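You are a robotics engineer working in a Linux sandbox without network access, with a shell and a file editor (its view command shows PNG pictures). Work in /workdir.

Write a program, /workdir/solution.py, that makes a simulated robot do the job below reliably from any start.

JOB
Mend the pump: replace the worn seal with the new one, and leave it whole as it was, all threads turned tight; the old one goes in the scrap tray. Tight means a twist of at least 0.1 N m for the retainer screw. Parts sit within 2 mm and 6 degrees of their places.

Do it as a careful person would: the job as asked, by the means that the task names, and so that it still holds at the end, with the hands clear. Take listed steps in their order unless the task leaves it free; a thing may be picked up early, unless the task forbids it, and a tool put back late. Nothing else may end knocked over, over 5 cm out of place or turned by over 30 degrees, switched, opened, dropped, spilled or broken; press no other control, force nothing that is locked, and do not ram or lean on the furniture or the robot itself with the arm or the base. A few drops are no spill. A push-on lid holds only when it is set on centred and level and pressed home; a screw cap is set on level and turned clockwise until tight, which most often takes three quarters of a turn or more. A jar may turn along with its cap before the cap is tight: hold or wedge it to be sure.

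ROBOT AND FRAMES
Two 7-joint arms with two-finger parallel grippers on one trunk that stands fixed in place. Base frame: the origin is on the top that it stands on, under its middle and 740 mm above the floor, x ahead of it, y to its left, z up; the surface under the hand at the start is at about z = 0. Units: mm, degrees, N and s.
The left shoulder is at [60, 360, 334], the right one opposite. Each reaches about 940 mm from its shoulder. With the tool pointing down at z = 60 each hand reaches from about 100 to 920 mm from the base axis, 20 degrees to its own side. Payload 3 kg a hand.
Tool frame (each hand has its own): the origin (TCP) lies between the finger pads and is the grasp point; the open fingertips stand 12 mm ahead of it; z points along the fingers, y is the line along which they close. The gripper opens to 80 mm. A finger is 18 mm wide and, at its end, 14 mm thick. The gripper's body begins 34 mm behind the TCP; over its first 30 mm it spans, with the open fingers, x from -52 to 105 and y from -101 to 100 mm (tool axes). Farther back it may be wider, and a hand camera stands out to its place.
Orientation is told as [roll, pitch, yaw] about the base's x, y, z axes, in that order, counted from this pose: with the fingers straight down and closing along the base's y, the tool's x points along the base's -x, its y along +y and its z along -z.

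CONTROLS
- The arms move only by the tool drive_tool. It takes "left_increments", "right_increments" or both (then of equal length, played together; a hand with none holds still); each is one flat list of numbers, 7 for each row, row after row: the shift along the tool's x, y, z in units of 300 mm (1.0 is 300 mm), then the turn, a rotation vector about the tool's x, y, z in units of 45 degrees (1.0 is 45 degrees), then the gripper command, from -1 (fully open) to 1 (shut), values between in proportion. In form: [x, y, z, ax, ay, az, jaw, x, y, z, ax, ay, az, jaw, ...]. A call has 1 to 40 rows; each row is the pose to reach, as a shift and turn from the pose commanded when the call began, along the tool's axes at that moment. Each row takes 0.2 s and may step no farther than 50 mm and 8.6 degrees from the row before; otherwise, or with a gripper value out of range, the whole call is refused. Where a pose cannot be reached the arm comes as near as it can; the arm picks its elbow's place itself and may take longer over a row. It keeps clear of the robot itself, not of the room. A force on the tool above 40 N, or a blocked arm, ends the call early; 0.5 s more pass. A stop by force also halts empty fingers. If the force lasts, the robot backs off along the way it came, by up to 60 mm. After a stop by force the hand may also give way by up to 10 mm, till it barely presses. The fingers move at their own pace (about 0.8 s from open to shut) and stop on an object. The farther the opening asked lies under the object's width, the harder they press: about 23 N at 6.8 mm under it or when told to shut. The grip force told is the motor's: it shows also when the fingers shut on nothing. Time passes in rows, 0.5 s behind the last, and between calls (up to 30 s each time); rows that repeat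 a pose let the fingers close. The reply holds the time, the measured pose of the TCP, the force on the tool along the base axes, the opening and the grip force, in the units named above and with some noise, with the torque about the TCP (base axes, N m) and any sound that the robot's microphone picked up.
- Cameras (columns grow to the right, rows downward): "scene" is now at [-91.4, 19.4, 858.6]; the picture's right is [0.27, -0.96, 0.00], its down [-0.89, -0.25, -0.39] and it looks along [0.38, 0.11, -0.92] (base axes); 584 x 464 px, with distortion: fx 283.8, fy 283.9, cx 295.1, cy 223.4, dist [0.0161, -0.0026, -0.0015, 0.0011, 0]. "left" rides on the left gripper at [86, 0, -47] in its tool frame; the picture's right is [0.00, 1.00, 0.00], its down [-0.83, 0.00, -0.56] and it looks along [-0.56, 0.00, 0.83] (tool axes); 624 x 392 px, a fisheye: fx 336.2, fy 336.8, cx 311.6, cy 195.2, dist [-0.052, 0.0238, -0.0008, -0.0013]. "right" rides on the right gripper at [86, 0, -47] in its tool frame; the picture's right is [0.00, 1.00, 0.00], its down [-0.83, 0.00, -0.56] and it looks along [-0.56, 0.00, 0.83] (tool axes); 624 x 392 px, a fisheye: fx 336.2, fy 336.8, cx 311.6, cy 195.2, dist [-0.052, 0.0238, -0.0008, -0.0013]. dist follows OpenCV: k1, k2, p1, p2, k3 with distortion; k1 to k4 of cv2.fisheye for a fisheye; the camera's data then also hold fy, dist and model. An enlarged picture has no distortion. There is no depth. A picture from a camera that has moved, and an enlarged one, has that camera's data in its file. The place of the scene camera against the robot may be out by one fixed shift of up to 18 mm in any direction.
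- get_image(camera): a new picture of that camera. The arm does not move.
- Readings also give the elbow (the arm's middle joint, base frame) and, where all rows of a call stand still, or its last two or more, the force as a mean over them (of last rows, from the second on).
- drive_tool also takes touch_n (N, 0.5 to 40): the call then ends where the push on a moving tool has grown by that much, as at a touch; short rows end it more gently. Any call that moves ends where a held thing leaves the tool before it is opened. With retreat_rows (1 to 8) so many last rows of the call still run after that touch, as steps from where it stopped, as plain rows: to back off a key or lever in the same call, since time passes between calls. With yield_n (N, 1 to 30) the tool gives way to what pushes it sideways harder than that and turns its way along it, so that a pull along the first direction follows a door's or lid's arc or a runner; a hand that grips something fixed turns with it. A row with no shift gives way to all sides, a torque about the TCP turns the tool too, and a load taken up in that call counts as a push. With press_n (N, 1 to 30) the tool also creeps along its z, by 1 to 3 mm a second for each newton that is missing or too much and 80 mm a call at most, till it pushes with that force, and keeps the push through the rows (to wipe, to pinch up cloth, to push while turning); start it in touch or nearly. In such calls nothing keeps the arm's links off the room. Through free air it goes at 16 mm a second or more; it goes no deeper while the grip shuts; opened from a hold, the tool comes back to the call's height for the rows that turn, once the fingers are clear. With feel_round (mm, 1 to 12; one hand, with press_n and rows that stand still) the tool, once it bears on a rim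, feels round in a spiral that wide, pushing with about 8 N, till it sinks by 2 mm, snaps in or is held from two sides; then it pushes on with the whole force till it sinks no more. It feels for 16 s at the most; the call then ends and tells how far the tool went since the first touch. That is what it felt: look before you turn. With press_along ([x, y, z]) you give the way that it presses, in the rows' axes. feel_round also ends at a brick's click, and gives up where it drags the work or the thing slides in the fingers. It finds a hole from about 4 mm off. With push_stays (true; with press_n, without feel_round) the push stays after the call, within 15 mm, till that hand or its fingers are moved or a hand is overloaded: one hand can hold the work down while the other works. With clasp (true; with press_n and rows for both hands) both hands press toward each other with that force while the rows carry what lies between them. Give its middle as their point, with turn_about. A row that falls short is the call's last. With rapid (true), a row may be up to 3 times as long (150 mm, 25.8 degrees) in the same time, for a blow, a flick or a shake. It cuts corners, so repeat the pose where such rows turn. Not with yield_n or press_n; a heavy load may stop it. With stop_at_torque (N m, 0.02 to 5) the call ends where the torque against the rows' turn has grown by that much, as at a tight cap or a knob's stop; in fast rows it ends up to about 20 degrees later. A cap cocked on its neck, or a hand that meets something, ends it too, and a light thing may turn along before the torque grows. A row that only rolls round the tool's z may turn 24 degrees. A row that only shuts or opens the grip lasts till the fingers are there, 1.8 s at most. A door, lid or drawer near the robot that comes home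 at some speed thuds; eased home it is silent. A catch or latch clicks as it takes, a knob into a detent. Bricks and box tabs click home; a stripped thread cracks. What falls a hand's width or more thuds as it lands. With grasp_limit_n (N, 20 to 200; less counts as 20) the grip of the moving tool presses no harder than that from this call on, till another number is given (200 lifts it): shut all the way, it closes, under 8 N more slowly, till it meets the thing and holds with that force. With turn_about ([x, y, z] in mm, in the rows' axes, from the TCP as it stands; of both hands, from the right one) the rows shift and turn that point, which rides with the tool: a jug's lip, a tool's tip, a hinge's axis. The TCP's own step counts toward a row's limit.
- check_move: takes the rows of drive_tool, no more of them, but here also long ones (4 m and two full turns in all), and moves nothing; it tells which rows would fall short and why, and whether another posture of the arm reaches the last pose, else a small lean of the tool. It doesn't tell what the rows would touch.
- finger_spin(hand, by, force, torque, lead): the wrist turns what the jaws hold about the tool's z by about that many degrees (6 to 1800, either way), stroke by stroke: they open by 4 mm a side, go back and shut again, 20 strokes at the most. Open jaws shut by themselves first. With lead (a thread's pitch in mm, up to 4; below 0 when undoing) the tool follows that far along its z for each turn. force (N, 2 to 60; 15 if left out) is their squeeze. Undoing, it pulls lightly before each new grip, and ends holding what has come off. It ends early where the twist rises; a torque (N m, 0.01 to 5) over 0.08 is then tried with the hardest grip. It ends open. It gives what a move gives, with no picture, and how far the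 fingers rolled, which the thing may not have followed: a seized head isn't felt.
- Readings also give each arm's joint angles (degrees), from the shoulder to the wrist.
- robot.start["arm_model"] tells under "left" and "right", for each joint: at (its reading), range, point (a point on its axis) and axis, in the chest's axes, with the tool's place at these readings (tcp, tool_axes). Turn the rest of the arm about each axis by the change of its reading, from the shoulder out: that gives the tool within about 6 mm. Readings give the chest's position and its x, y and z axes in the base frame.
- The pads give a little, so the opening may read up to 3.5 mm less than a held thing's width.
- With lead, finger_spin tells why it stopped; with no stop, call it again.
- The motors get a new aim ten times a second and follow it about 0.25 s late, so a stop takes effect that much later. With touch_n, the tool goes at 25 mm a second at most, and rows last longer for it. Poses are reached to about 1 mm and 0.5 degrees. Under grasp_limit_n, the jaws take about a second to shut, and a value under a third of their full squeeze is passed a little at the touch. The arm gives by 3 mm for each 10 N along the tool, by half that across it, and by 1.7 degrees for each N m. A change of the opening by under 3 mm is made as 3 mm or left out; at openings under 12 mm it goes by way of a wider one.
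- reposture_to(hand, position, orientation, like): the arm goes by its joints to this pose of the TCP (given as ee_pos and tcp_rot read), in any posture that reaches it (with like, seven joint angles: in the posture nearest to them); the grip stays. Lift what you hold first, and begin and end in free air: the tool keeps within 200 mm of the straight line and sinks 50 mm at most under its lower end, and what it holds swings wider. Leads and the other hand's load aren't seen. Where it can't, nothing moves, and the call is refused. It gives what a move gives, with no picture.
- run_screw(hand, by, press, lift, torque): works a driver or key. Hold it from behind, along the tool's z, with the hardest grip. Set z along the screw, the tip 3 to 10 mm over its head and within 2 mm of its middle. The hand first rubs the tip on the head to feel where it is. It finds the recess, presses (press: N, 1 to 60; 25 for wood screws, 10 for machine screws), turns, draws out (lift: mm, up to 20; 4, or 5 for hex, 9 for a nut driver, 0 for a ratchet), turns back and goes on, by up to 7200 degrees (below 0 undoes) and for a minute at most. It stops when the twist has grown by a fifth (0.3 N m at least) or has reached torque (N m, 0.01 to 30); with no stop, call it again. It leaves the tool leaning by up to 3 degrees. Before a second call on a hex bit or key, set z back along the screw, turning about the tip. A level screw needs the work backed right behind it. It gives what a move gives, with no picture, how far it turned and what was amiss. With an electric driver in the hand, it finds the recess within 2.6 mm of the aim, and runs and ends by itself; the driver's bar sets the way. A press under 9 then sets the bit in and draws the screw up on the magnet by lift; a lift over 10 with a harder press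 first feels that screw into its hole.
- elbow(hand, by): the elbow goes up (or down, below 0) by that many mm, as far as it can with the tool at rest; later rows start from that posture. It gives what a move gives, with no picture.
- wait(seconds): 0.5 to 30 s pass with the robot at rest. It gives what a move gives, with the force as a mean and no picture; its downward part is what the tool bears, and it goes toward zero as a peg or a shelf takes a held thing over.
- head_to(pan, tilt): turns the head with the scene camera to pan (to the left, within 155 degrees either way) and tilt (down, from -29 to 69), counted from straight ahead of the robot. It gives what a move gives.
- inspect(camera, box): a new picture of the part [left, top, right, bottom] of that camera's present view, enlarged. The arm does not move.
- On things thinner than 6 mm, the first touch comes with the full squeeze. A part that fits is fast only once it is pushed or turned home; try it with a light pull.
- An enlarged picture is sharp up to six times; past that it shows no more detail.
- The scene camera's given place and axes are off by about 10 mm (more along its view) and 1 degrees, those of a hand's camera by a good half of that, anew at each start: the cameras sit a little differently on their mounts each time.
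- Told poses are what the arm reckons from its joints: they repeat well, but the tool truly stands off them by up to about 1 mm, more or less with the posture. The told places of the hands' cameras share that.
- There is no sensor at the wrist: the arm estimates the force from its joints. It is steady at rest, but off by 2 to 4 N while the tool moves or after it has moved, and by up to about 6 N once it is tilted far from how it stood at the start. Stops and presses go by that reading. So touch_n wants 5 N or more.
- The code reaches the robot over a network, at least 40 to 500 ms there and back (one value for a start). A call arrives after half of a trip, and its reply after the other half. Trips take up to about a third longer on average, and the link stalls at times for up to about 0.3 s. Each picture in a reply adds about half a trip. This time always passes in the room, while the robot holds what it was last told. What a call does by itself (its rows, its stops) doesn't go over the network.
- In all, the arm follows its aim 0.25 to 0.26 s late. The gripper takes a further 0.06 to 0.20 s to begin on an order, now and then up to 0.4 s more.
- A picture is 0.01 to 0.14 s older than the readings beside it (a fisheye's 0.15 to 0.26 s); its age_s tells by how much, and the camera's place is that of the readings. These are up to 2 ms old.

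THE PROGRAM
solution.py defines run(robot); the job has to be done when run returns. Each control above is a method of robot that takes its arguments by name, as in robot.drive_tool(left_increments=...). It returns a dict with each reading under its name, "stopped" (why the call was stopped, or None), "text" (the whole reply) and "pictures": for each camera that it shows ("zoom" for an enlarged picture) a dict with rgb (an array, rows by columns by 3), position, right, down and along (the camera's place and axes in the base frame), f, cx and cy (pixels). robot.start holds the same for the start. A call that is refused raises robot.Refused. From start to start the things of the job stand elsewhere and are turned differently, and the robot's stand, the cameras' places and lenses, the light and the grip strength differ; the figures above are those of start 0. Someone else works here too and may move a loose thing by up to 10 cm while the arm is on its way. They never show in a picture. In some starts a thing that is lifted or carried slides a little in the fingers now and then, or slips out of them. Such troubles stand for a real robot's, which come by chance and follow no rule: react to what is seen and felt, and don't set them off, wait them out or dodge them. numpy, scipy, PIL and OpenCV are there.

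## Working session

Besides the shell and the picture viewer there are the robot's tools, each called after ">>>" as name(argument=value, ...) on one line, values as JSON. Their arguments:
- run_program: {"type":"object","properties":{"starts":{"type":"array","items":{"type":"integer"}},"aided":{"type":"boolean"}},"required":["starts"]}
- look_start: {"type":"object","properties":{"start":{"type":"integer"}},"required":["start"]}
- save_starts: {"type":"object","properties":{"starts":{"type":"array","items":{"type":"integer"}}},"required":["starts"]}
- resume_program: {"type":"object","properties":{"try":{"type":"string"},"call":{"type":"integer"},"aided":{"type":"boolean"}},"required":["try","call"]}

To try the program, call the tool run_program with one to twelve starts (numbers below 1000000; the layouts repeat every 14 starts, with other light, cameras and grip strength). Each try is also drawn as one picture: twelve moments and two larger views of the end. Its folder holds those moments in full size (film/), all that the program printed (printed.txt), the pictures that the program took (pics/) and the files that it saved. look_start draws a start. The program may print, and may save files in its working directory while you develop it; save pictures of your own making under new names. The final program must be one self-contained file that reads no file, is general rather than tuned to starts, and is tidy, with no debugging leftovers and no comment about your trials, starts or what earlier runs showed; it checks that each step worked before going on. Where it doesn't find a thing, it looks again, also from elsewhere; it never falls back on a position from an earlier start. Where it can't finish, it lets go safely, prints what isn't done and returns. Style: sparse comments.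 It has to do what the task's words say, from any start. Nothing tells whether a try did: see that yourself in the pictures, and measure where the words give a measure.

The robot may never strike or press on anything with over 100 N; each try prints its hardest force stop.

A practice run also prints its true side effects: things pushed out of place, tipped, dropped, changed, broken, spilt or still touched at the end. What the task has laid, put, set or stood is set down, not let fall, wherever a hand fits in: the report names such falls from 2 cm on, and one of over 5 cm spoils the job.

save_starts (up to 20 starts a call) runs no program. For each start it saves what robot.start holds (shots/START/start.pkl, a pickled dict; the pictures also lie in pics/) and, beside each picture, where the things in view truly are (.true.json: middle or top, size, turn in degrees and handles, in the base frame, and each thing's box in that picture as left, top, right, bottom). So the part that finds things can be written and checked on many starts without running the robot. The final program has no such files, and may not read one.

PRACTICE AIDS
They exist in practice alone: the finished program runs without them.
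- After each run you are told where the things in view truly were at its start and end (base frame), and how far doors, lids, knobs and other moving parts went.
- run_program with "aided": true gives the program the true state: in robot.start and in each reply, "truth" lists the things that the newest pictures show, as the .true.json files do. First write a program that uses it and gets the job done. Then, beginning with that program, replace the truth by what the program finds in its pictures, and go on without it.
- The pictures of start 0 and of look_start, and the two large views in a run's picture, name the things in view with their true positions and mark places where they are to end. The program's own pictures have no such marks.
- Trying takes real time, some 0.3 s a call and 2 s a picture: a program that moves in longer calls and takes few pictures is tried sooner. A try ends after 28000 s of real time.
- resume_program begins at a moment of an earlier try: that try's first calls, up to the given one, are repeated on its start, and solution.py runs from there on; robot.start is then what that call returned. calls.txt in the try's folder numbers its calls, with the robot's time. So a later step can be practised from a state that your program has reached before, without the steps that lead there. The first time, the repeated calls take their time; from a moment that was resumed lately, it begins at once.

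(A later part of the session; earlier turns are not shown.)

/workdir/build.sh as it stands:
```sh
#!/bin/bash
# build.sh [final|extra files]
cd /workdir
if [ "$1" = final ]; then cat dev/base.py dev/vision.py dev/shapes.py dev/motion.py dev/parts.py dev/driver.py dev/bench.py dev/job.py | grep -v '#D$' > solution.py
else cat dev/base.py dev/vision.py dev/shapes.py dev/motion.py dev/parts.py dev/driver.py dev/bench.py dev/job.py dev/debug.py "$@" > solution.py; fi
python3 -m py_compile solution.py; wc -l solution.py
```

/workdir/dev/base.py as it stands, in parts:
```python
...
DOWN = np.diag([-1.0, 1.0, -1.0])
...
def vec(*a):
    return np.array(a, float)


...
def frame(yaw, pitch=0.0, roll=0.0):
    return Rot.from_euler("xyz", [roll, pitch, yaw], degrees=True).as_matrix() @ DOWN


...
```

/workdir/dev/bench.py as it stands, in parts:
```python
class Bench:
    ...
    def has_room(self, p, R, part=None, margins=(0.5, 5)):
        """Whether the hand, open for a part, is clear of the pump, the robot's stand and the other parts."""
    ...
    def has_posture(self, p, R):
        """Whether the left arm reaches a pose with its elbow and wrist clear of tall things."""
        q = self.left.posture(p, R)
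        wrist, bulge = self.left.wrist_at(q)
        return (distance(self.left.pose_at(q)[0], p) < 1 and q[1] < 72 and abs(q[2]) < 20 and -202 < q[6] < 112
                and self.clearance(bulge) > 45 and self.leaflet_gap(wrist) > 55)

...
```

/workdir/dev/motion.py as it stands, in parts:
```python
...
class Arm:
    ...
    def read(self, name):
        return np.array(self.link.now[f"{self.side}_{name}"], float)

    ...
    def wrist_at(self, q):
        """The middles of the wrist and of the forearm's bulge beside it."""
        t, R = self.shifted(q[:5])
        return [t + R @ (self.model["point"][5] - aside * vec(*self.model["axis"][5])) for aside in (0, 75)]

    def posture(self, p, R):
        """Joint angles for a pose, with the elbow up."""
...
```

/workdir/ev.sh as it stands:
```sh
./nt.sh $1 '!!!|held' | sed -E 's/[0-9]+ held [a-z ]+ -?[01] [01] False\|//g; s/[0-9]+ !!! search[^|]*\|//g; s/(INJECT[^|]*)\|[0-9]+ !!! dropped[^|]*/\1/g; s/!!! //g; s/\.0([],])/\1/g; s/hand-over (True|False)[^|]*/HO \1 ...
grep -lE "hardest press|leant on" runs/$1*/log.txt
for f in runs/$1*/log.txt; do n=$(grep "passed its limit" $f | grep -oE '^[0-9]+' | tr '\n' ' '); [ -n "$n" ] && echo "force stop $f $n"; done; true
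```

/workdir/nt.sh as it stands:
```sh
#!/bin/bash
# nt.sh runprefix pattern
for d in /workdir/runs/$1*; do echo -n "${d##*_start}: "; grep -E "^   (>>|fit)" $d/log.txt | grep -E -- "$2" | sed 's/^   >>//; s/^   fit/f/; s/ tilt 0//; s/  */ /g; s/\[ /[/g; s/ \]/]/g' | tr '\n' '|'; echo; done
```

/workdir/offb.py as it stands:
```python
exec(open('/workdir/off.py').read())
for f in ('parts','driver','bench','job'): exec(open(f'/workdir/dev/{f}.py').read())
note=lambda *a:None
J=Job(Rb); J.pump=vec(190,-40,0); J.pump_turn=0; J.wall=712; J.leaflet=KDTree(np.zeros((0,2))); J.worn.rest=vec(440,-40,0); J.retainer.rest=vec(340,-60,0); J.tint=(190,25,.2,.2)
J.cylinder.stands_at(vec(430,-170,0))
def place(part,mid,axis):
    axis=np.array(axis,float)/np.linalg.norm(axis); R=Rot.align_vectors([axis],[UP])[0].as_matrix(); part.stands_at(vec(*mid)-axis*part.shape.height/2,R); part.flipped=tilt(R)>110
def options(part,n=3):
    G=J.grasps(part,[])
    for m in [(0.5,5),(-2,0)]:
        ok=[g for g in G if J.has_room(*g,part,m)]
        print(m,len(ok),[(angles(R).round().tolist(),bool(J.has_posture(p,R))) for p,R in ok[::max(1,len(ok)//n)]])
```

>>> run_program(starts=[7000,7001,7002,7003,7004,7005,7006,7007,7008,7009,7011,7012])

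```text
start 7000: the program ran to its end; ended at 836 s after 396 calls; force stops 0; side effects: none; picture: runs/047_start7000/film.png
truly, at the start (base frame, mm): new seal middle [250.0, -260.0, 20.0], turned -90.0 degrees; finned cylinder middle [190.0, -40.0, 134.0], turned -90.0 degrees; scrap tray top [250.0, 600.0, 4.0], turned -180.0 degrees; cup seal leaflet middle [483.0, 404.0, 133.0], turned -93.0 degrees; electric cross screwdriver middle [211.0, 390.0, 159.0], turned -90.0 degrees; way bar (green end pushed in: it drives in; red: o middle [216.0, 390.0, 108.0], slid to -5.0 (shut -5.0, open 5.0); tool block middle [210.0, 390.0, 35.0], turned -90.0 degrees
truly, at the end (base frame, mm): new seal middle [189.0, -40.0, 134.0], turned -155.0 degrees; seal retainer middle [190.0, -41.0, 139.0], turned -90.0 degrees; finned cylinder middle [190.0, -41.0, 134.0], turned -90.0 degrees; retainer screw middle [190.0, -40.0, 137.0], turned -169.0 degrees; worn seal middle [255.0, 599.0, 8.0], turned 141.0 degrees; scrap tray top [250.0, 600.0, 4.0], turned -180.0 degrees; electric cross screwdriver middle [209.0, 387.0, 159.0], turned -90.0 degrees; cup seal leaflet middle [485.0, 404.0, 133.0], turned -94.0 degrees
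truly, parts that move: way bar (green end pushed in: it drives in; red: o slides from -5 (shut) to 5 (open) mm: -5 at the start, -5 to 5 on the way, -5 at the end; electric cross screwdriver shaft turns from 0 (shut) to 360 (open) degrees: -0 at the start, -0 to 6881.3 on the way, 4691.3 at the end
The pump is mended.

start 7001: the program ran to its end; ended at 610 s after 344 calls; force stops 0; side effects: none; picture: runs/047_start7001/film.png
truly, at the start (base frame, mm): new seal middle [250.0, -260.0, 20.0], turned -90.0 degrees; finned cylinder middle [190.0, -40.0, 134.0], turned -90.0 degrees; cup seal leaflet middle [497.0, 444.0, 133.0], turned -79.0 degrees
truly, at the end (base frame, mm): new seal middle [189.0, -40.0, 134.0], turned -156.0 degrees; seal retainer middle [190.0, -40.0, 139.0], turned -121.0 degrees; finned cylinder middle [190.0, -41.0, 134.0], turned -90.0 degrees; retainer screw middle [189.0, -40.0, 137.0], turned -130.0 degrees; worn seal middle [256.0, 599.0, 8.0], turned 146.0 degrees; scrap tray top [250.0, 600.0, 4.0], turned 180.0 degrees; electric cross screwdriver middle [212.0, 393.0, 159.0], turned -90.0 degrees
truly, parts that move: way bar (green end pushed in: it drives in; red: o slides from -5 (shut) to 5 (open) mm: -5 at the start, -5 to 5 on the way, -5 at the end; electric cross screwdriver shaft turns from 0 (shut) to 360 (open) degrees: -0 at the start, -0 to 5500.4 on the way, 3265.7 at the end
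The pump is mended.

start 7002: the program ran to its end; ended at 624 s after 327 calls; force stops 0; side effects: none; picture: runs/047_start7002/film.png
truly, at the start (base frame, mm): new seal middle [250.0, -310.0, 20.0], turned -90.0 degrees; finned cylinder middle [190.0, -90.0, 134.0], turned -90.0 degrees; scrap tray top [250.0, 550.0, 4.0], turned -180.0 degrees; cup seal leaflet middle [473.0, 410.0, 133.0], turned -89.0 degrees; electric cross screwdriver middle [211.0, 340.0, 159.0], turned -90.0 degrees
truly, at the end (base frame, mm): new seal middle [189.0, -90.0, 134.0], turned -156.0 degrees; seal retainer middle [190.0, -90.0, 139.0], turned -91.0 degrees; finned cylinder middle [190.0, -90.0, 134.0], turned -90.0 degrees; retainer screw middle [190.0, -90.0, 137.0], turned 70.0 degrees; worn seal middle [253.0, 549.0, 8.0], turned 150.0 degrees; scrap tray top [250.0, 550.0, 4.0], turned -180.0 degrees; electric cross screwdriver middle [212.0, 339.0, 159.0], turned -90.0 degrees; cup seal leaflet middle [473.0, 410.0, 133.0], turned -89.0 degrees
truly, parts that move: way bar (green end pushed in: it drives in; red: o slides from -5 (shut) to 5 (open) mm: -5 at the start, -5 to 5 on the way, -5 at the end; electric cross screwdriver shaft turns from 0 (shut) to 360 (open) degrees: -0 at the start, -0 to 4967.4 on the way, 2701.1 at the end
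The pump is mended.

start 7003: the program ran to its end; ended at 1254 s after 572 calls; force stops 0; side effects: none; picture: runs/047_start7003/film.png
truly, at the start (base frame, mm): new seal middle [250.0, -260.0, 20.0], turned -90.0 degrees; finned cylinder middle [190.0, -40.0, 134.0], turned -90.0 degrees; scrap tray top [250.0, 600.0, 4.0], turned -180.0 degrees; cup seal leaflet middle [492.0, 430.0, 133.0], turned -96.0 degrees; electric cross screwdriver middle [211.0, 390.0, 159.0], turned -90.0 degrees
truly, at the end (base frame, mm): new seal middle [190.0, -40.0, 134.0], turned -156.0 degrees; seal retainer middle [190.0, -40.0, 139.0], turned -89.0 degrees; finned cylinder middle [190.0, -40.0, 134.0], turned -90.0 degrees; retainer screw middle [190.0, -40.0, 137.0], turned -37.0 degrees; worn seal middle [251.0, 599.0, 8.0], turned 148.0 degrees; scrap tray top [250.0, 600.0, 4.0], turned -180.0 degrees; electric cross screwdriver middle [208.0, 388.0, 159.0], turned -91.0 degrees
truly, parts that move: way bar (green end pushed in: it drives in; red: o slides from -5 (shut) to 5 (open) mm: -5 at the start, -5 to 5 on the way, -5 at the end; electric cross screwdriver shaft turns from 0 (shut) to 360 (open) degrees: -0 at the start, -0 to 15557.8 on the way, 13302.9 at the end
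The worn seal fell into the tray and was not set down.
The pump is mended.

start 7004: the program ran to its end; ended at 936 s after 419 calls; force stops 0; side effects: none; picture: runs/047_start7004/film.png
truly, at the start (base frame, mm): new seal middle [250.0, -260.0, 20.0], turned -90.0 degrees; finned cylinder middle [190.0, -40.0, 134.0], turned -90.0 degrees; cup seal leaflet middle [514.0, 377.0, 133.0], turned -100.0 degrees
truly, at the end (base frame, mm): new seal middle [189.0, -41.0, 134.0], turned -154.0 degrees; seal retainer middle [189.0, -41.0, 139.0], turned -89.0 degrees; finned cylinder middle [422.0, -63.0, 24.0], turned -56.0 degrees; retainer screw middle [189.0, -40.0, 137.0], turned 149.0 degrees; worn seal middle [254.0, 600.0, 8.0], turned 144.0 degrees; scrap tray top [250.0, 600.0, 4.0], turned -180.0 degrees; electric cross screwdriver middle [211.0, 388.0, 159.0], turned -90.0 degrees; cup seal leaflet middle [514.0, 377.0, 133.0], turned -100.0 degrees
truly, parts that move: way bar (green end pushed in: it drives in; red: o slides from -5 (shut) to 5 (open) mm: -5 at the start, -5 to 5 on the way, -5 at the end; electric cross screwdriver shaft turns from 0 (shut) to 360 (open) degrees: -0 at the start, -0 to 5733 on the way, 3459.2 at the end
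Stopped: the cylinder does not go home. Not done: refit the cylinder.

start 7005: the program ran to its end; ended at 590 s after 289 calls; force stops 0; side effects: none; picture: runs/047_start7005/film.png
truly, at the start (base frame, mm): new seal middle [250.0, -260.0, 20.0], turned -90.0 degrees; finned cylinder middle [190.0, -40.0, 134.0], turned -90.0 degrees; scrap tray top [250.0, 600.0, 4.0], turned -180.0 degrees; electric cross screwdriver middle [211.0, 390.0, 159.0], turned -90.0 degrees; cup seal leaflet middle [574.0, 384.0, 133.0], turned -91.0 degrees; way bar (green end pushed in: it drives in; red: o middle [216.0, 390.0, 108.0], slid to -5.0 (shut -5.0, open 5.0); electric cross screwdriver shaft middle [210.0, 390.0, 55.0], turned to -0.0 degrees (shut 0.0, open 360.0); tool block middle [210.0, 390.0, 35.0], turned -90.0 degrees; returned twin pump middle [181.0, 20.0, 120.0], turned -90.0 degrees
truly, at the end (base frame, mm): new seal middle [190.0, -40.0, 134.0], turned -155.0 degrees; seal retainer middle [190.0, -40.0, 139.0], turned -92.0 degrees; finned cylinder middle [190.0, -41.0, 134.0], turned -90.0 degrees; retainer screw middle [190.0, -40.0, 137.0], turned -159.0 degrees; worn seal middle [256.0, 598.0, 8.0], turned 149.0 degrees; scrap tray top [250.0, 600.0, 4.0], turned 180.0 degrees; electric cross screwdriver middle [210.0, 392.0, 159.0], turned -90.0 degrees; cup seal leaflet middle [574.0, 384.0, 133.0], turned -91.0 degrees
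truly, parts that move: way bar (green end pushed in: it drives in; red: o slides from -5 (shut) to 5 (open) mm: -5 at the start, -5 to 5 on the way, -5 at the end; electric cross screwdriver shaft turns from 0 (shut) to 360 (open) degrees: -0 at the start, -0 to 6889.4 on the way, 4669.2 at the end
The pump is mended.

start 7006: the program ran to its end; ended at 543 s after 291 calls; force stops 0; side effects: none; picture: runs/047_start7006/film.png
truly, at the start (base frame, mm): new seal middle [250.0, -260.0, 20.0], turned -90.0 degrees; finned cylinder middle [190.0, -40.0, 134.0], turned -90.0 degrees; scrap tray top [250.0, 600.0, 4.0], turned -180.0 degrees; cup seal leaflet middle [478.0, 365.0, 133.0], turned -103.0 degrees; electric cross screwdriver middle [211.0, 390.0, 159.0], turned -90.0 degrees; way bar (green end pushed in: it drives in; red: o middle [216.0, 390.0, 108.0], slid to -5.0 (shut -5.0, open 5.0); electric cross screwdriver shaft middle [210.0, 390.0, 55.0], turned to -0.0 degrees (shut 0.0, open 360.0); tool block middle [210.0, 390.0, 35.0], turned -90.0 degrees
truly, at the end (base frame, mm): new seal middle [191.0, -40.0, 134.0], turned -154.0 degrees; seal retainer middle [191.0, -39.0, 139.0], turned -80.0 degrees; finned cylinder middle [191.0, -40.0, 134.0], turned -90.0 degrees; retainer screw middle [191.0, -40.0, 137.0], turned -69.0 degrees; worn seal middle [255.0, 601.0, 8.0], turned 149.0 degrees; scrap tray top [250.0, 600.0, 4.0], turned -180.0 degrees; cup seal leaflet middle [478.0, 365.0, 133.0], turned -103.0 degrees; electric cross screwdriver middle [212.0, 390.0, 159.0], turned -90.0 degrees
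truly, parts that move: way bar (green end pushed in: it drives in; red: o slides from -5 (shut) to 5 (open) mm: -5 at the start, -5 to 5 on the way, -5 at the end; electric cross screwdriver shaft turns from 0 (shut) to 360 (open) degrees: -0 at the start, -0 to 5155.9 on the way, 2874.4 at the end
The pump is mended.

start 7007: the program ran to its end; ended at 594 s after 301 calls; force stops 0; side effects: none; picture: runs/047_start7007/film.png
truly, at the start (base frame, mm): new seal middle [250.0, -260.0, 20.0], turned -90.0 degrees; finned cylinder middle [190.0, -40.0, 134.0], turned -90.0 degrees; scrap tray top [250.0, 600.0, 4.0], turned -180.0 degrees; cup seal leaflet middle [454.0, 336.0, 133.0], turned -80.0 degrees; electric cross screwdriver middle [211.0, 390.0, 159.0], turned -90.0 degrees; way bar (green end pushed in: it drives in; red: o middle [216.0, 390.0, 108.0], slid to -5.0 (shut -5.0, open 5.0)
truly, at the end (base frame, mm): new seal middle [190.0, -40.0, 134.0], turned -162.0 degrees; seal retainer middle [190.0, -40.0, 139.0], turned -91.0 degrees; finned cylinder middle [190.0, -40.0, 134.0], turned -90.0 degrees; retainer screw middle [190.0, -40.0, 137.0], turned -45.0 degrees; worn seal middle [250.0, 598.0, 8.0], turned 148.0 degrees; scrap tray top [250.0, 600.0, 4.0], turned -180.0 degrees; cup seal leaflet middle [454.0, 336.0, 133.0], turned -80.0 degrees; electric cross screwdriver middle [211.0, 390.0, 159.0], turned -90.0 degrees
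truly, parts that move: way bar (green end pushed in: it drives in; red: o slides from -5 (shut) to 5 (open) mm: -5 at the start, -5 to 5 on the way, -5 at the end; electric cross screwdriver shaft turns from 0 (shut) to 360 (open) degrees: -0 at the start, -0 to 5922.9 on the way, 3739.6 at the end
The worn seal fell into the tray and was not set down.
The pump is mended.

start 7008: the program ran to its end; ended at 519 s after 290 calls; force stops 0; side effects: none; picture: runs/047_start7008/film.png
truly, at the start (base frame, mm): new seal middle [250.0, -260.0, 20.0], turned -90.0 degrees; finned cylinder middle [190.0, -40.0, 134.0], turned -90.0 degrees; scrap tray top [250.0, 600.0, 4.0], turned -180.0 degrees; cup seal leaflet middle [443.0, 465.0, 133.0], turned -97.0 degrees; electric cross screwdriver middle [211.0, 390.0, 159.0], turned -90.0 degrees; tool block middle [210.0, 390.0, 35.0], turned -90.0 degrees
truly, at the end (base frame, mm): new seal middle [190.0, -40.0, 134.0], turned -156.0 degrees; seal retainer middle [190.0, -40.0, 139.0], turned -90.0 degrees; finned cylinder middle [190.0, -40.0, 134.0], turned -90.0 degrees; retainer screw middle [190.0, -40.0, 137.0], turned 131.0 degrees; worn seal middle [255.0, 600.0, 8.0], turned 147.0 degrees; scrap tray top [250.0, 600.0, 4.0], turned 180.0 degrees; electric cross screwdriver middle [207.0, 392.0, 159.0], turned -90.0 degrees
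truly, parts that move: way bar (green end pushed in: it drives in; red: o slides from -5 (shut) to 5 (open) mm: -5 at the start, -5 to 5 on the way, -5 at the end; electric cross screwdriver shaft turns from 0 (shut) to 360 (open) degrees: -0 at the start, -0 to 4643.3 on the way, 2440.4 at the end
The pump is mended.

start 7009: the program ran to its end; ended at 540 s after 287 calls; force stops 0; side effects: none; picture: runs/047_start7009/film.png
truly, at the start (base frame, mm): new seal middle [250.0, -260.0, 20.0], turned -90.0 degrees; finned cylinder middle [190.0, -40.0, 134.0], turned -90.0 degrees; scrap tray top [250.0, 600.0, 4.0], turned -180.0 degrees; cup seal leaflet middle [519.0, 352.0, 133.0], turned -89.0 degrees; electric cross screwdriver middle [211.0, 390.0, 159.0], turned -90.0 degrees
truly, at the end (base frame, mm): new seal middle [190.0, -40.0, 134.0], turned -156.0 degrees; seal retainer middle [191.0, -40.0, 139.0], turned -90.0 degrees; finned cylinder middle [191.0, -40.0, 134.0], turned -91.0 degrees; retainer screw middle [190.0, -40.0, 137.0], turned -153.0 degrees; worn seal middle [258.0, 598.0, 8.0], turned 150.0 degrees; scrap tray top [250.0, 600.0, 4.0], turned -180.0 degrees; cup seal leaflet middle [519.0, 352.0, 133.0], turned -89.0 degrees; electric cross screwdriver middle [209.0, 393.0, 159.0], turned -90.0 degrees
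truly, parts that move: way bar (green end pushed in: it drives in; red: o slides from -5 (shut) to 5 (open) mm: -5 at the start, -5 to 5 on the way, -5 at the end; electric cross screwdriver shaft turns from 0 (shut) to 360 (open) degrees: -0 at the start, -0 to 5436 on the way, 3221.8 at the end
The pump is mended.

start 7011: the program ran to its end; ended at 508 s after 286 calls; force stops 0; side effects: none; picture: runs/047_start7011/film.png
truly, at the start (base frame, mm): new seal middle [250.0, -310.0, 20.0], turned -90.0 degrees; finned cylinder middle [190.0, -90.0, 134.0], turned -90.0 degrees; scrap tray top [250.0, 550.0, 4.0], turned -180.0 degrees; cup seal leaflet middle [522.0, 214.0, 133.0], turned -77.0 degrees; electric cross screwdriver middle [211.0, 340.0, 159.0], turned -90.0 degrees
truly, at the end (base frame, mm): new seal middle [190.0, -90.0, 134.0], turned -162.0 degrees; seal retainer middle [190.0, -90.0, 139.0], turned -101.0 degrees; finned cylinder middle [190.0, -90.0, 134.0], turned -90.0 degrees; retainer screw middle [190.0, -90.0, 137.0], turned -18.0 degrees; worn seal middle [255.0, 548.0, 8.0], turned 148.0 degrees; scrap tray top [250.0, 550.0, 4.0], turned 180.0 degrees; cup seal leaflet middle [522.0, 214.0, 133.0], turned -77.0 degrees; electric cross screwdriver middle [213.0, 339.0, 159.0], turned -90.0 degrees; way bar (green end pushed in: it drives in; red: o middle [217.0, 340.0, 108.0], slid to -5.0 (shut -5.0, open 5.0)
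truly, parts that move: way bar (green end pushed in: it drives in; red: o slides from -5 (shut) to 5 (open) mm: -5 at the start, -5 to 5 on the way, -5 at the end; electric cross screwdriver shaft turns from 0 (shut) to 360 (open) degrees: -0 at the start, -0 to 5581.5 on the way, 3350.4 at the end
The pump is mended.

start 7012: the program ran to its end; ended at 673 s after 288 calls; force stops 0; side effects: none; picture: runs/047_start7012/film.png
truly, at the start (base frame, mm): new seal middle [200.0, -310.0, 20.0], turned -90.0 degrees; finned cylinder middle [140.0, -90.0, 134.0], turned -90.0 degrees; cup seal leaflet middle [404.0, 323.0, 133.0], turned -104.0 degrees; electric cross screwdriver middle [199.0, 333.0, 159.0], turned -101.0 degrees
truly, at the end (base frame, mm): new seal middle [140.0, -89.0, 134.0], turned -161.0 degrees; seal retainer middle [140.0, -89.0, 139.0], turned -91.0 degrees; finned cylinder middle [140.0, -90.0, 134.0], turned -90.0 degrees; retainer screw middle [139.0, -89.0, 137.0], turned -169.0 degrees; worn seal middle [203.0, 549.0, 8.0], turned 150.0 degrees; scrap tray top [200.0, 550.0, 4.0], turned -180.0 degrees; electric cross screwdriver middle [204.0, 332.0, 159.0], turned -102.0 degrees; cup seal leaflet middle [404.0, 323.0, 133.0], turned -104.0 degrees
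truly, parts that move: way bar (green end pushed in: it drives in; red: o slides from -5 (shut) to 5 (open) mm: -5 at the start, -5 to 5 on the way, -5 at the end; electric cross screwdriver shaft turns from 0 (shut) to 360 (open) degrees: -0 at the start, -0 to 7609.8 on the way, 5346.4 at the end
The pump is mended.
```

```bash
cd /workdir && ls runs/047_start7007; sed -n '128,152p' runs/047_start7007/calls.txt | cut -c1-200
```

```text
calls.txt
film
film.png
pics
printed.txt
solution.py
128 243.9 s get_image
129 245.5 s drive_tool
130 247.5 s drive_tool
131 250.2 s drive_tool
132 251.9 s drive_tool
133 254.8 s drive_tool
134 255.9 s drive_tool
135 256.2 s get_image
136 256.7 s check_move
137 258.2 s drive_tool
138 258.4 s inspect
139 258.8 s check_move
140 260.5 s drive_tool
141 260.8 s inspect
142 264.8 s get_image
143 266.5 s drive_tool
144 269.4 s drive_tool
145 270.7 s drive_tool
146 271.0 s get_image
147 273.3 s drive_tool
148 273.6 s get_image
149 276.1 s drive_tool
150 282.1 s drive_tool
151 284.9 s drive_tool
152 286.9 s reposture_to
```

```bash
cd /workdir && ./build.sh && ls runs/047_start7007/pics/*.png | sed 's/.*\///' | tr '\n' ' ' | cut -c1-1500
```

```text
1716 solution.py
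000_left.png 000_right.png 000_scene.png 001_zoom.png 004_zoom.png 007_zoom.png 010_zoom.png 012_zoom.png 015_zoom.png 023_zoom.png 026_zoom.png 028_zoom.png 031_zoom.png 033_zoom.png 036_left.png 038_left.png 046_zoom.png 048_zoom.png 064_zoom.png 078_right.png 079_zoom.png 084_zoom.png 097_zoom.png 099_zoom.png 112_zoom.png 125_zoom.png 127_zoom.png 133_zoom.png 142_zoom.png 144_zoom.png 157_left.png 159_left.png 167_left.png 170_zoom.png 173_zoom.png 174_left.png 179_left.png 181_left.png 188_zoom.png 192_left.png 193_zoom.png 197_zoom.png 208_zoom.png 214_zoom.png 217_zoom.png 225_zoom.png 233_zoom.png 242_zoom.png 261_zoom.png 263_zoom.png 275_zoom.png 279_zoom.png 297_zoom.png 305_right.png 306_zoom.png 308_zoom.png 327_zoom.png 330_zoom.png 337_zoom.png 345_zoom.png 
```

>>> run_program(starts=[7003,7004,7007], aided=true)

```text
start 7003: the program ran to its end; ended at 616 s after 298 calls; force stops 0; side effects: none; picture: runs/048_start7003/film.png
truly, at the start (base frame, mm): new seal middle [250.0, -260.0, 20.0], turned -90.0 degrees; finned cylinder middle [190.0, -40.0, 134.0], turned -90.0 degrees; scrap tray top [250.0, 600.0, 4.0], turned -180.0 degrees; cup seal leaflet middle [492.0, 430.0, 133.0], turned -96.0 degrees; electric cross screwdriver middle [211.0, 390.0, 159.0], turned -90.0 degrees
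truly, at the end (base frame, mm): new seal middle [190.0, -40.0, 134.0], turned -155.0 degrees; seal retainer middle [190.0, -40.0, 139.0], turned -90.0 degrees; finned cylinder middle [190.0, -40.0, 134.0], turned -90.0 degrees; retainer screw middle [190.0, -40.0, 137.0], turned -18.0 degrees; worn seal middle [255.0, 602.0, 8.0], turned 147.0 degrees; scrap tray top [250.0, 600.0, 4.0], turned -180.0 degrees; electric cross screwdriver middle [212.0, 391.0, 159.0], turned -90.0 degrees
truly, parts that move: way bar (green end pushed in: it drives in; red: o slides from -5 (shut) to 5 (open) mm: -5 at the start, -5 to 5 on the way, -5 at the end; electric cross screwdriver shaft turns from 0 (shut) to 360 (open) degrees: -0 at the start, -0 to 6331.6 on the way, 4084.5 at the end
The pump is mended.

start 7004: the program ran to its end; ended at 593 s after 298 calls; force stops 0; side effects: none; picture: runs/048_start7004/film.png
truly, at the start (base frame, mm): new seal middle [250.0, -260.0, 20.0], turned -90.0 degrees; finned cylinder middle [190.0, -40.0, 134.0], turned -90.0 degrees; cup seal leaflet middle [514.0, 377.0, 133.0], turned -100.0 degrees
truly, at the end (base frame, mm): new seal middle [190.0, -40.0, 134.0], turned -163.0 degrees; seal retainer middle [190.0, -41.0, 139.0], turned -91.0 degrees; finned cylinder middle [190.0, -41.0, 134.0], turned -90.0 degrees; retainer screw middle [190.0, -40.0, 137.0], turned 114.0 degrees; worn seal middle [255.0, 598.0, 8.0], turned 147.0 degrees; scrap tray top [250.0, 600.0, 4.0], turned -180.0 degrees; electric cross screwdriver middle [212.0, 388.0, 159.0], turned -90.0 degrees; cup seal leaflet middle [514.0, 377.0, 133.0], turned -100.0 degrees
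truly, parts that move: way bar (green end pushed in: it drives in; red: o slides from -5 (shut) to 5 (open) mm: -5 at the start, -5 to 5 on the way, -5 at the end; electric cross screwdriver shaft turns from 0 (shut) to 360 (open) degrees: -0 at the start, -0 to 5376.3 on the way, 3192.1 at the end
The pump is mended.

start 7007: the program ran to its end; ended at 911 s after 407 calls; force stops 0; side effects: none; picture: runs/048_start7007/film.png
truly, at the start (base frame, mm): new seal middle [250.0, -260.0, 20.0], turned -90.0 degrees; finned cylinder middle [190.0, -40.0, 134.0], turned -90.0 degrees; scrap tray top [250.0, 600.0, 4.0], turned -180.0 degrees; cup seal leaflet middle [454.0, 336.0, 133.0], turned -80.0 degrees; electric cross screwdriver middle [211.0, 390.0, 159.0], turned -90.0 degrees; way bar (green end pushed in: it drives in; red: o middle [216.0, 390.0, 108.0], slid to -5.0 (shut -5.0, open 5.0)
truly, at the end (base frame, mm): new seal middle [190.0, -40.0, 134.0], turned -158.0 degrees; seal retainer middle [190.0, -40.0, 139.0], turned -90.0 degrees; finned cylinder middle [430.0, -170.0, 24.0], turned -85.0 degrees; retainer screw middle [190.0, -40.0, 143.0], turned -42.0 degrees; worn seal middle [254.0, 602.0, 8.0], turned 149.0 degrees; scrap tray top [250.0, 600.0, 4.0], turned 180.0 degrees; cup seal leaflet middle [454.0, 336.0, 133.0], turned -80.0 degrees
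truly, parts that move: way bar (green end pushed in: it drives in; red: o slides from -5 (shut) to 5 (open) mm: -5 at the start, -5 to -1.3 on the way, -5 at the end; electric cross screwdriver shaft turns from 0 (shut) to 360 (open) degrees: -0 at the start, -0 to 5809 on the way, 5808.9 at the end
Stopped: the driver does not stay in the hand. Not done: tighten the screw, put the driver back, refit the cylinder.
```

```bash
cd /workdir && ./ev.sh 048 | cut -c1-900; python3 lg.py 048_start7007 195-262 electric,way | grep -vE "repos|check_move" | cut -c1-175 | head -75
```

```text
7003: 
7004: 
7007: 45 dropped cylinder [392. -149. 198.5]|59 found cylinder [340.7 -120.8 26.1] 1 0.78 ([340, -120, 24], 0)|71 held cylinder -1 5 False|220 dropped driver [409.8 -59.7 439.3]|255 dropped driver [420.4 -559.6 420.3]|280 dropped driver [419.1 -560.2 420.1]|304 dropped driver [420. -559.8 419.8]|330 dropped driver [420. -559.8 419.8]|354 dropped driver [420. -559.7 419.7]|378 dropped driver [420.2 -560.3 420.3]|402 dropped driver [420.2 -559.4 420.1]|
195 l 363.4 [189.6,-40,144.6] [0,0,120] F [-0.4,1.4,1.1] g 61.1 0.0 {grasp_limit_n: 200}
196 l 365.3 [189.7,-39.7,192.3] [0,0.1,120] F [-0.3,0.8,-0.8] g 61.1 0.0
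197 ins
 fit197 SEAL 6 [189.9 -39.9 131.2] [0.4 -0.2 0. ] yaw -0.0 score 0.62
 >>197 confirm new seal [0.4 -0.2 131.2]
199 l 368.9 [339.4,-60.2,67.4] [0,0.1,120] F [0.2,1.4,-2.1] g 44.1 0.0
200 ins
 fit200 RETAINER 6 [339.1 -59.8 1.2] [0.1 0. 0. ] yaw 0.1 score 0.72
201 l 370.6 [339.2,-59.9,57.3] [0,0.2,120] F [0.3,0.6,1.4] g 44.1 0.1
202 l 373.4 [338.5,-59.6,21.4] [0.1,0,120.2] F [-0.2,-0.2,0.1] g 44.1 0.1 {touch_n: 12}
203 l 374.7 [338.5,-59.7,21.5] [0,0,120.2] F [0.5,-0.5,0.2] g 25.0 24.6 {grasp_limit_n: 25}
204 l 376.8 [338.2,-59.3,31.3] [0.1,0,120.2] F [0.2,0,-0.7] g 25.0 24.9
205 l 378.2 [338.8,-59.3,49.9] [-0.1,-0.3,120.2] F [-0.1,0.5,-1.2] g 25.0 25.0
 >>205 held retainer 0 0 False
206 l 380.9 [188.9,-39.7,187] [0.1,-0.1,120.2] F [1.5,0.5,0.7] g 25.0 24.9
207 ins
 fit207 RETAINER 6 [189.9 -40.8 166.7] [0.4 -1.1 -0. ] yaw 0.2 score 0.44
 fit207 RETAINER 6 [189.2 -40.3 166. ] [-0.3 -0.5 1.1] tilt 1 yaw 0.2 score 0.67
208 l 383.0 [188.6,-38.8,173] [0.1,0.1,119.8] F [0.3,1.8,2.1] g 25.0 25.1
209 l 384.2 [189.7,-38.6,168.8] [0.1,0.2,119.8] F [0.3,0.9,1.6] g 25.0 25.7
210 l 386.9 [188.9,-39,158.9] [0.1,0.2,119.8] F [-0.5,1.8,-2.3] g 25.0 24.8 {touch_n: 6} STOP10 touch
211 l 390.7 [189.4,-39.8,153] [-0.3,0.3,120.1] F [-1.4,4.5,12.5] g 25.0 25.1 {press_n: 14}
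 >>211 install retainer 5.7 -0.2 [0.6 -1. ]
212 l 392.4 [189.3,-39.8,152.9] [-0.3,0.3,120.1] F [-0.4,0.2,0.7] g 43.9 0.1 {grasp_limit_n: 200}
213 l 394.4 [189.1,-39,195.8] [0.1,-0.2,120.1] F [0.7,0.4,-0.2] g 43.9 0.0
214 ins
 fit214 RETAINER 6 [189.7 -40. 132.9] [-0.2 -0.1 0. ] yaw -0.0 score 0.7
 >>214 confirm retainer [-0.2 -0.1 132.9]
215 ins
 fit215 HEAD 2 [189.5 -39.5 157.2] [-0.2 0.6 0. ] yaw 0.0 score 0.82
 >>215 screw in True
216 l 397.5 [319.4,-40.2,300.5] [0,0.1,135] F [-1.7,1.9,-1.3] g 43.9 0.1
218 l 404.2 [433.2,130.6,430.8] [-0.2,0.1,-65.7] F [-1.1,0.8,-0.7] g 43.9 0.0
219 l 406.4 [442.9,182.5,462.5] [0,-0.3,-25] F [-1.8,-0.9,0.7] g 43.9 0.0
220 r 409.3 [409.8,-59.7,439.3] [-0.2,-6,89.9] F [-0.1,-0.1,1] g 0.0 19.2
 >>220 !!! dropped driver [409.8 -59.7 439.3]
221 r 413.3 [419.9,-560.9,421.2] [0.2,-0.1,35.2] F [-0.2,-1.2,0.7] g 80.0 0.1
223 l 420.1 [290.6,-9,325.4] [-0.3,0.1,175.9] F [0.5,1.1,-0.6] g 43.9 0.1
224 l 422.7 [209.2,-39.9,280.6] [0.2,0.1,119.7] F [0.4,2.2,1.5] g 43.9 0.0
225 l 424.7 [319.9,-79.5,230.1] [0.2,0.1,129.9] F [-0.4,-1.1,-1.3] g 43.9 0.1
226 l 427.6 [319.7,-80,229.5] [0.1,24.7,-174.7] F [0.3,1.9,-0.6] g 43.9 0.1
227 l 429.6 [278.7,-99.9,350] [0,25.2,179.9] F [0.4,-0.5,0] g 43.9 0.2
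228 get
229 l 432.1 [319.8,-79.7,230.4] [-0.2,25.1,-175.2] F [-1.9,0.4,-0.7] g 43.9 0.1
230 l 434.9 [320.1,-80.2,229.6] [-0.3,30.4,131.2] F [-0.4,-1.1,0.7] g 43.9 0.0
231 l 436.9 [210,-69.8,330.5] [0.5,29.8,120.2] F [1.6,0.8,0.6] g 43.9 0.0
232 get
233 l 439.5 [320.3,-79.2,230.2] [0.3,29.7,131.4] F [-0.6,-0.2,1.4] g 43.9 0.1
234 l 441.7 [319.6,-80.7,230.4] [0.1,25.3,167.4] F [-0.2,1.5,0.2] g 43.9 0.0
235 l 444.1 [495.3,-100.1,329.5] [-0.2,24.7,179.6] F [0,1.2,-1.5] g 43.9 0.1
236 get
238 l 447.2 [489.1,-248.3,239.6] [-0.1,25,-159.8] F [0.1,-0.2,0.2] g 43.9 0.0
239 ins
 >>239 refused [569. -281. 23.] [0. 2. -18.]
 >>239 refused [569. -281. 23.] [0. 2. 162.]
 >>239 refused [594. -289. 23.] [0. 2. -18.]
 >>239 refused [594. -289. 23.] [0. 2. 162.]
 >>239 refused [623. -298. 23.] [0. 2. -18.]
240 l 450.2 [319.6,-80.7,229.7] [0.2,25.1,-164.1] F [1.3,-1.1,-0.9] g 62.0 0.0
241 l 452.6 [319.9,-80.2,230] [0,24.9,154.5] F [-1.1,-0.2,-1] g 62.0 0.0
243 l 456.0 [568.1,-281.7,143.7] [-0.1,25,162.4] F [0.1,1.3,-0.1] g 62.0 0.0
244 l 462.0 [568.6,-281.4,24.4] [0.1,25.1,162.4] F [-1,-1.9,4] g 62.1 0.2 {touch_n: 14}
 T: way bar (green -1.3; electric cross ([594,-292,28],73,90)
245 l 463.6 [567.9,-282.2,26.1] [0.5,25.1,162.5] F [-2,-1,7.2] g 55.1 25.2 {grasp_limit_n: 200}
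 T: way bar (green -2.1; electric cross ([595,-290,28],73,90)
246 l 467.6 [537.5,-271.6,92.6] [0,25.2,162.3] F [-0.9,1.2,-2.7] g 55.1 24.8
 T: way bar (green -2.2; electric cross ([564,-279,94],73,90)
247 r 468.8 [420.4,-559.7,420.2] [0.1,-0.1,35.2] F [-0.7,-1.2,1.3] g 80.0 0.0
248 l 472.7 [538,-271,300.4] [0,25.2,162.3] F [0.7,0.5,-4.9] g 55.1 24.5
 T: electric cross ([565,-279,302],73,90)
249 l 478.4 [465.4,-84.7,290.9] [-7.8,12.6,-40] F [1,0.8,-2.2] g 55.1 24.6
 T: electric cross ([444,-68,287],-141,102)
250 l 480.5 [429.3,-50.4,300.1] [0.1,25.2,0.5] F [0.6,1.3,-2.8] g 55.1 24.8
 T: electric cross ([402,-50,302],-89,90)
252 l 491.0 [428.8,-49.9,141.3] [0,25.2,0.3] F [1,0.6,-3.8] g 55.1 25.0 {touch_n: 8}
```

```bash
cd /workdir && python3 lg.py 048_start7007 253-305 electric,way | grep -E "T:|!!!|touch_n|grasp_limit|refused|ins" | cut -c1-175 | head -50
```

```text
253 l 498.0 [429.3,-49.4,26] [0,25.2,0.3] F [0.5,1.5,-3.4] g 55.1 24.5 {touch_n: 8} STOP31 touch
 T: electric cross ([402,-49,28],-89,90)
254 l 499.1 [430,-49.6,27.4] [0,25,0.4] F [-1,0.8,3.6] g 80.0 0.0 {grasp_limit_n: 200} [heard: click]
 T: way bar (green -4.5
 T: way bar (green -5.0; electric cross ([401,-49,28],-89,90)
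 >>255 !!! dropped driver [420.4 -559.6 420.3]
267 ins
270 l 533.5 [431.2,-49.8,23.9] [-0.3,1.9,-179.5] F [-0.3,1,0.3] g 62.0 0.0 {touch_n: 14}
271 l 535.4 [431.2,-49.8,24] [-0.3,1.9,-179.5] F [-0.6,1.1,1.1] g 55.1 25.5 {grasp_limit_n: 200}
 T: electric cross ([402,-49,28],-89,90)
 T: electric cross ([399,-49,96],-89,90)
 T: electric cross ([399,-49,304],-89,90)
 T: electric cross ([365,-49,303],-90,90)
277 l 555.6 [394.8,-51.2,142.2] [-0.1,1.9,180] F [-0.2,0.7,-3.1] g 55.1 25.1 {touch_n: 8}
 T: electric cross ([365,-50,146],-90,90)
278 l 562.8 [395,-50,24] [-0.1,1.9,180] F [-0.7,0.7,-1.9] g 55.1 25.3 {touch_n: 8} STOP32 touch
 T: electric cross ([365,-49,28],-90,90)
279 l 564.1 [395,-50,24] [-0.1,1.9,180] F [-1.1,0.7,0.5] g 80.0 0.0 {grasp_limit_n: 200}
 >>280 !!! dropped driver [419.1 -560.2 420.1]
292 ins
295 l 601.4 [394.6,-50.4,22.8] [0.1,1.8,-179.9] F [-0.6,0.6,0.9] g 62.0 0.1 {touch_n: 14}
296 l 603.0 [394.6,-50.3,22.9] [0.1,1.8,-179.9] F [-0.7,0.4,1] g 55.1 25.1 {grasp_limit_n: 200}
 T: electric cross ([362,-50,97],-90,90)
 T: electric cross ([362,-50,304],-90,90)
 T: electric cross ([364,-50,304],-91,90)
301 l 622.0 [393.5,-49.9,142.7] [0.1,2.2,179.6] F [0.3,0.4,-4.9] g 55.1 25.1 {touch_n: 8}
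 T: electric cross ([364,-49,147],-91,90)
302 l 629.0 [393.4,-49.5,23] [0.1,2,179.6] F [0.4,0,-0.9] g 55.1 25.3 {touch_n: 8} STOP32 touch
 T: electric cross ([364,-48,28],-90,90)
303 l 630.4 [392.4,-49.6,23.2] [0.1,2,179.6] F [-0.6,1.8,-0.1] g 80.0 0.1 {grasp_limit_n: 200}
 >>304 !!! dropped driver [420. -559.8 419.8]
```

```bash
cd /workdir && for s in 140 147 143 146 151; do echo == $s; python3 lg.py 043_start$s 85-400 | grep -E "^[0-9]+ l .*grasp_limit_n: 200" | grep -vE "g (79|80|6[0-9])\.[0-9] " | sed -E 's/ F \[[^]]*\]//; s/\{.*//' | cut -c1-90; done; python3 - <<'E'
exec(open('offb.py').read())
for roll in (25,-25):
    p,R=vec(394,-50,22+.35*25), frame(0,0,roll)@DOWN@frame(180,2)
    print(roll,J.has_room(p,R,J.driver),J.has_posture(p,R),L.posture(p,R),L.wrist_at(L.posture(p,R)))
E
```

```text
== 140
107 l 194.4 [522.3,-166.4,22.8] [-0.2,2.1,-50.6] g 41.9 44.4 
130 l 258.6 [399.2,-53,22.1] [0.1,2,179.8] g 41.9 45.0 
176 l 353.5 [340.3,-159.8,22.8] [-0.1,2.3,-131.1] g 41.9 45.2 
200 l 416.9 [397.2,-50.8,21.6] [-0.4,1.8,-180] g 41.9 45.0 
247 l 516.4 [464.5,-261.5,22.5] [-0.2,2.2,-107.8] g 41.9 45.1 
299 l 623.6 [595.6,-92.6,22.5] [-0.2,2.1,-38.2] g 41.9 44.3 
== 147
103 l 190.4 [416.4,-244.6,22] [-0.2,2,-137.3] g 41.9 39.1 
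127 l 255.5 [395.4,-49.8,22.1] [-0.1,2.1,179.5] g 41.9 39.2 
182 l 372.3 [527.4,-49.7,21.9] [-0.1,2,63] g 41.9 39.0 
236 l 486.6 [559.1,-224.1,22.4] [0.1,1.6,10.7] g 41.9 38.9 
292 l 599.5 [610.6,-207.8,31.5] [21.5,1.9,-134.3] g 48.2 38.1 
315 l 662.5 [394.8,-43.8,22.4] [-0.1,1.9,179.9] g 41.9 38.7 
== 143
108 l 205.6 [583.3,-105.2,22.6] [0.1,2.1,-28.1] g 42.0 20.9 
155 l 304.3 [476.2,-47,22.3] [0.1,2,-130.2] g 42.0 20.8 
210 l 424.7 [523.5,-39.8,22.7] [-0.1,2.1,51.3] g 42.0 20.6 
262 l 536.4 [554.7,-111,21.8] [0.3,1.9,8.9] g 55.0 21.2 
265 l 541.0 [555.5,-110.9,32] [-25.4,2,8] g 48.6 21.2 
268 l 546.1 [555.3,-110.9,30.6] [25.1,1.8,9.8] g 48.0 21.0 
307 l 645.2 [420.1,-51.5,22.7] [0,1.8,173.4] g 41.8 20.9 
== 146
109 l 232.5 [579.2,-97.9,22.6] [-0.1,2.1,20.6] g 42.0 24.9 
131 l 284.2 [382.6,-17.7,22.6] [0.2,2.1,27] g 42.0 24.7 
187 l 416.4 [509.1,-41.9,22.6] [0.3,1.8,19.4] g 42.0 25.0 
241 l 545.9 [571.1,-91.5,22.3] [-0.1,1.9,3.9] g 42.0 24.9 
== 151
128 l 278.5 [524.7,-51.9,27.6] [0.1,44.6,-133.1] g 42.0 41.0 
153 l 352.1 [389.2,-99.4,23.6] [-0.2,2.2,-179.6] g 41.9 41.2 
203 l 473.2 [542.7,-87.1,23.7] [-0.2,24.6,-126.8] g 41.9 41.2 
228 l 546.1 [396.9,-98.3,24.3] [0.2,1.9,179.8] g 41.9 40.4 
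280 l 673.2 [582.8,-147.9,23.7] [0,2.1,5.5] g 41.9 41.0 
25 False True [  54.9   35.7   -0.   114.1  -20.2   51.7 -110. ] [array([356.8, -62. , 252.4]), array([286.4, -84.1, 239.3])]
-25 True False [  13.4   37.2   33.6  139.4    8.7   -9.6 -150.2] [array([310.4,  76. , 197.4]), array([273.2,  16.5, 223.7])]
```

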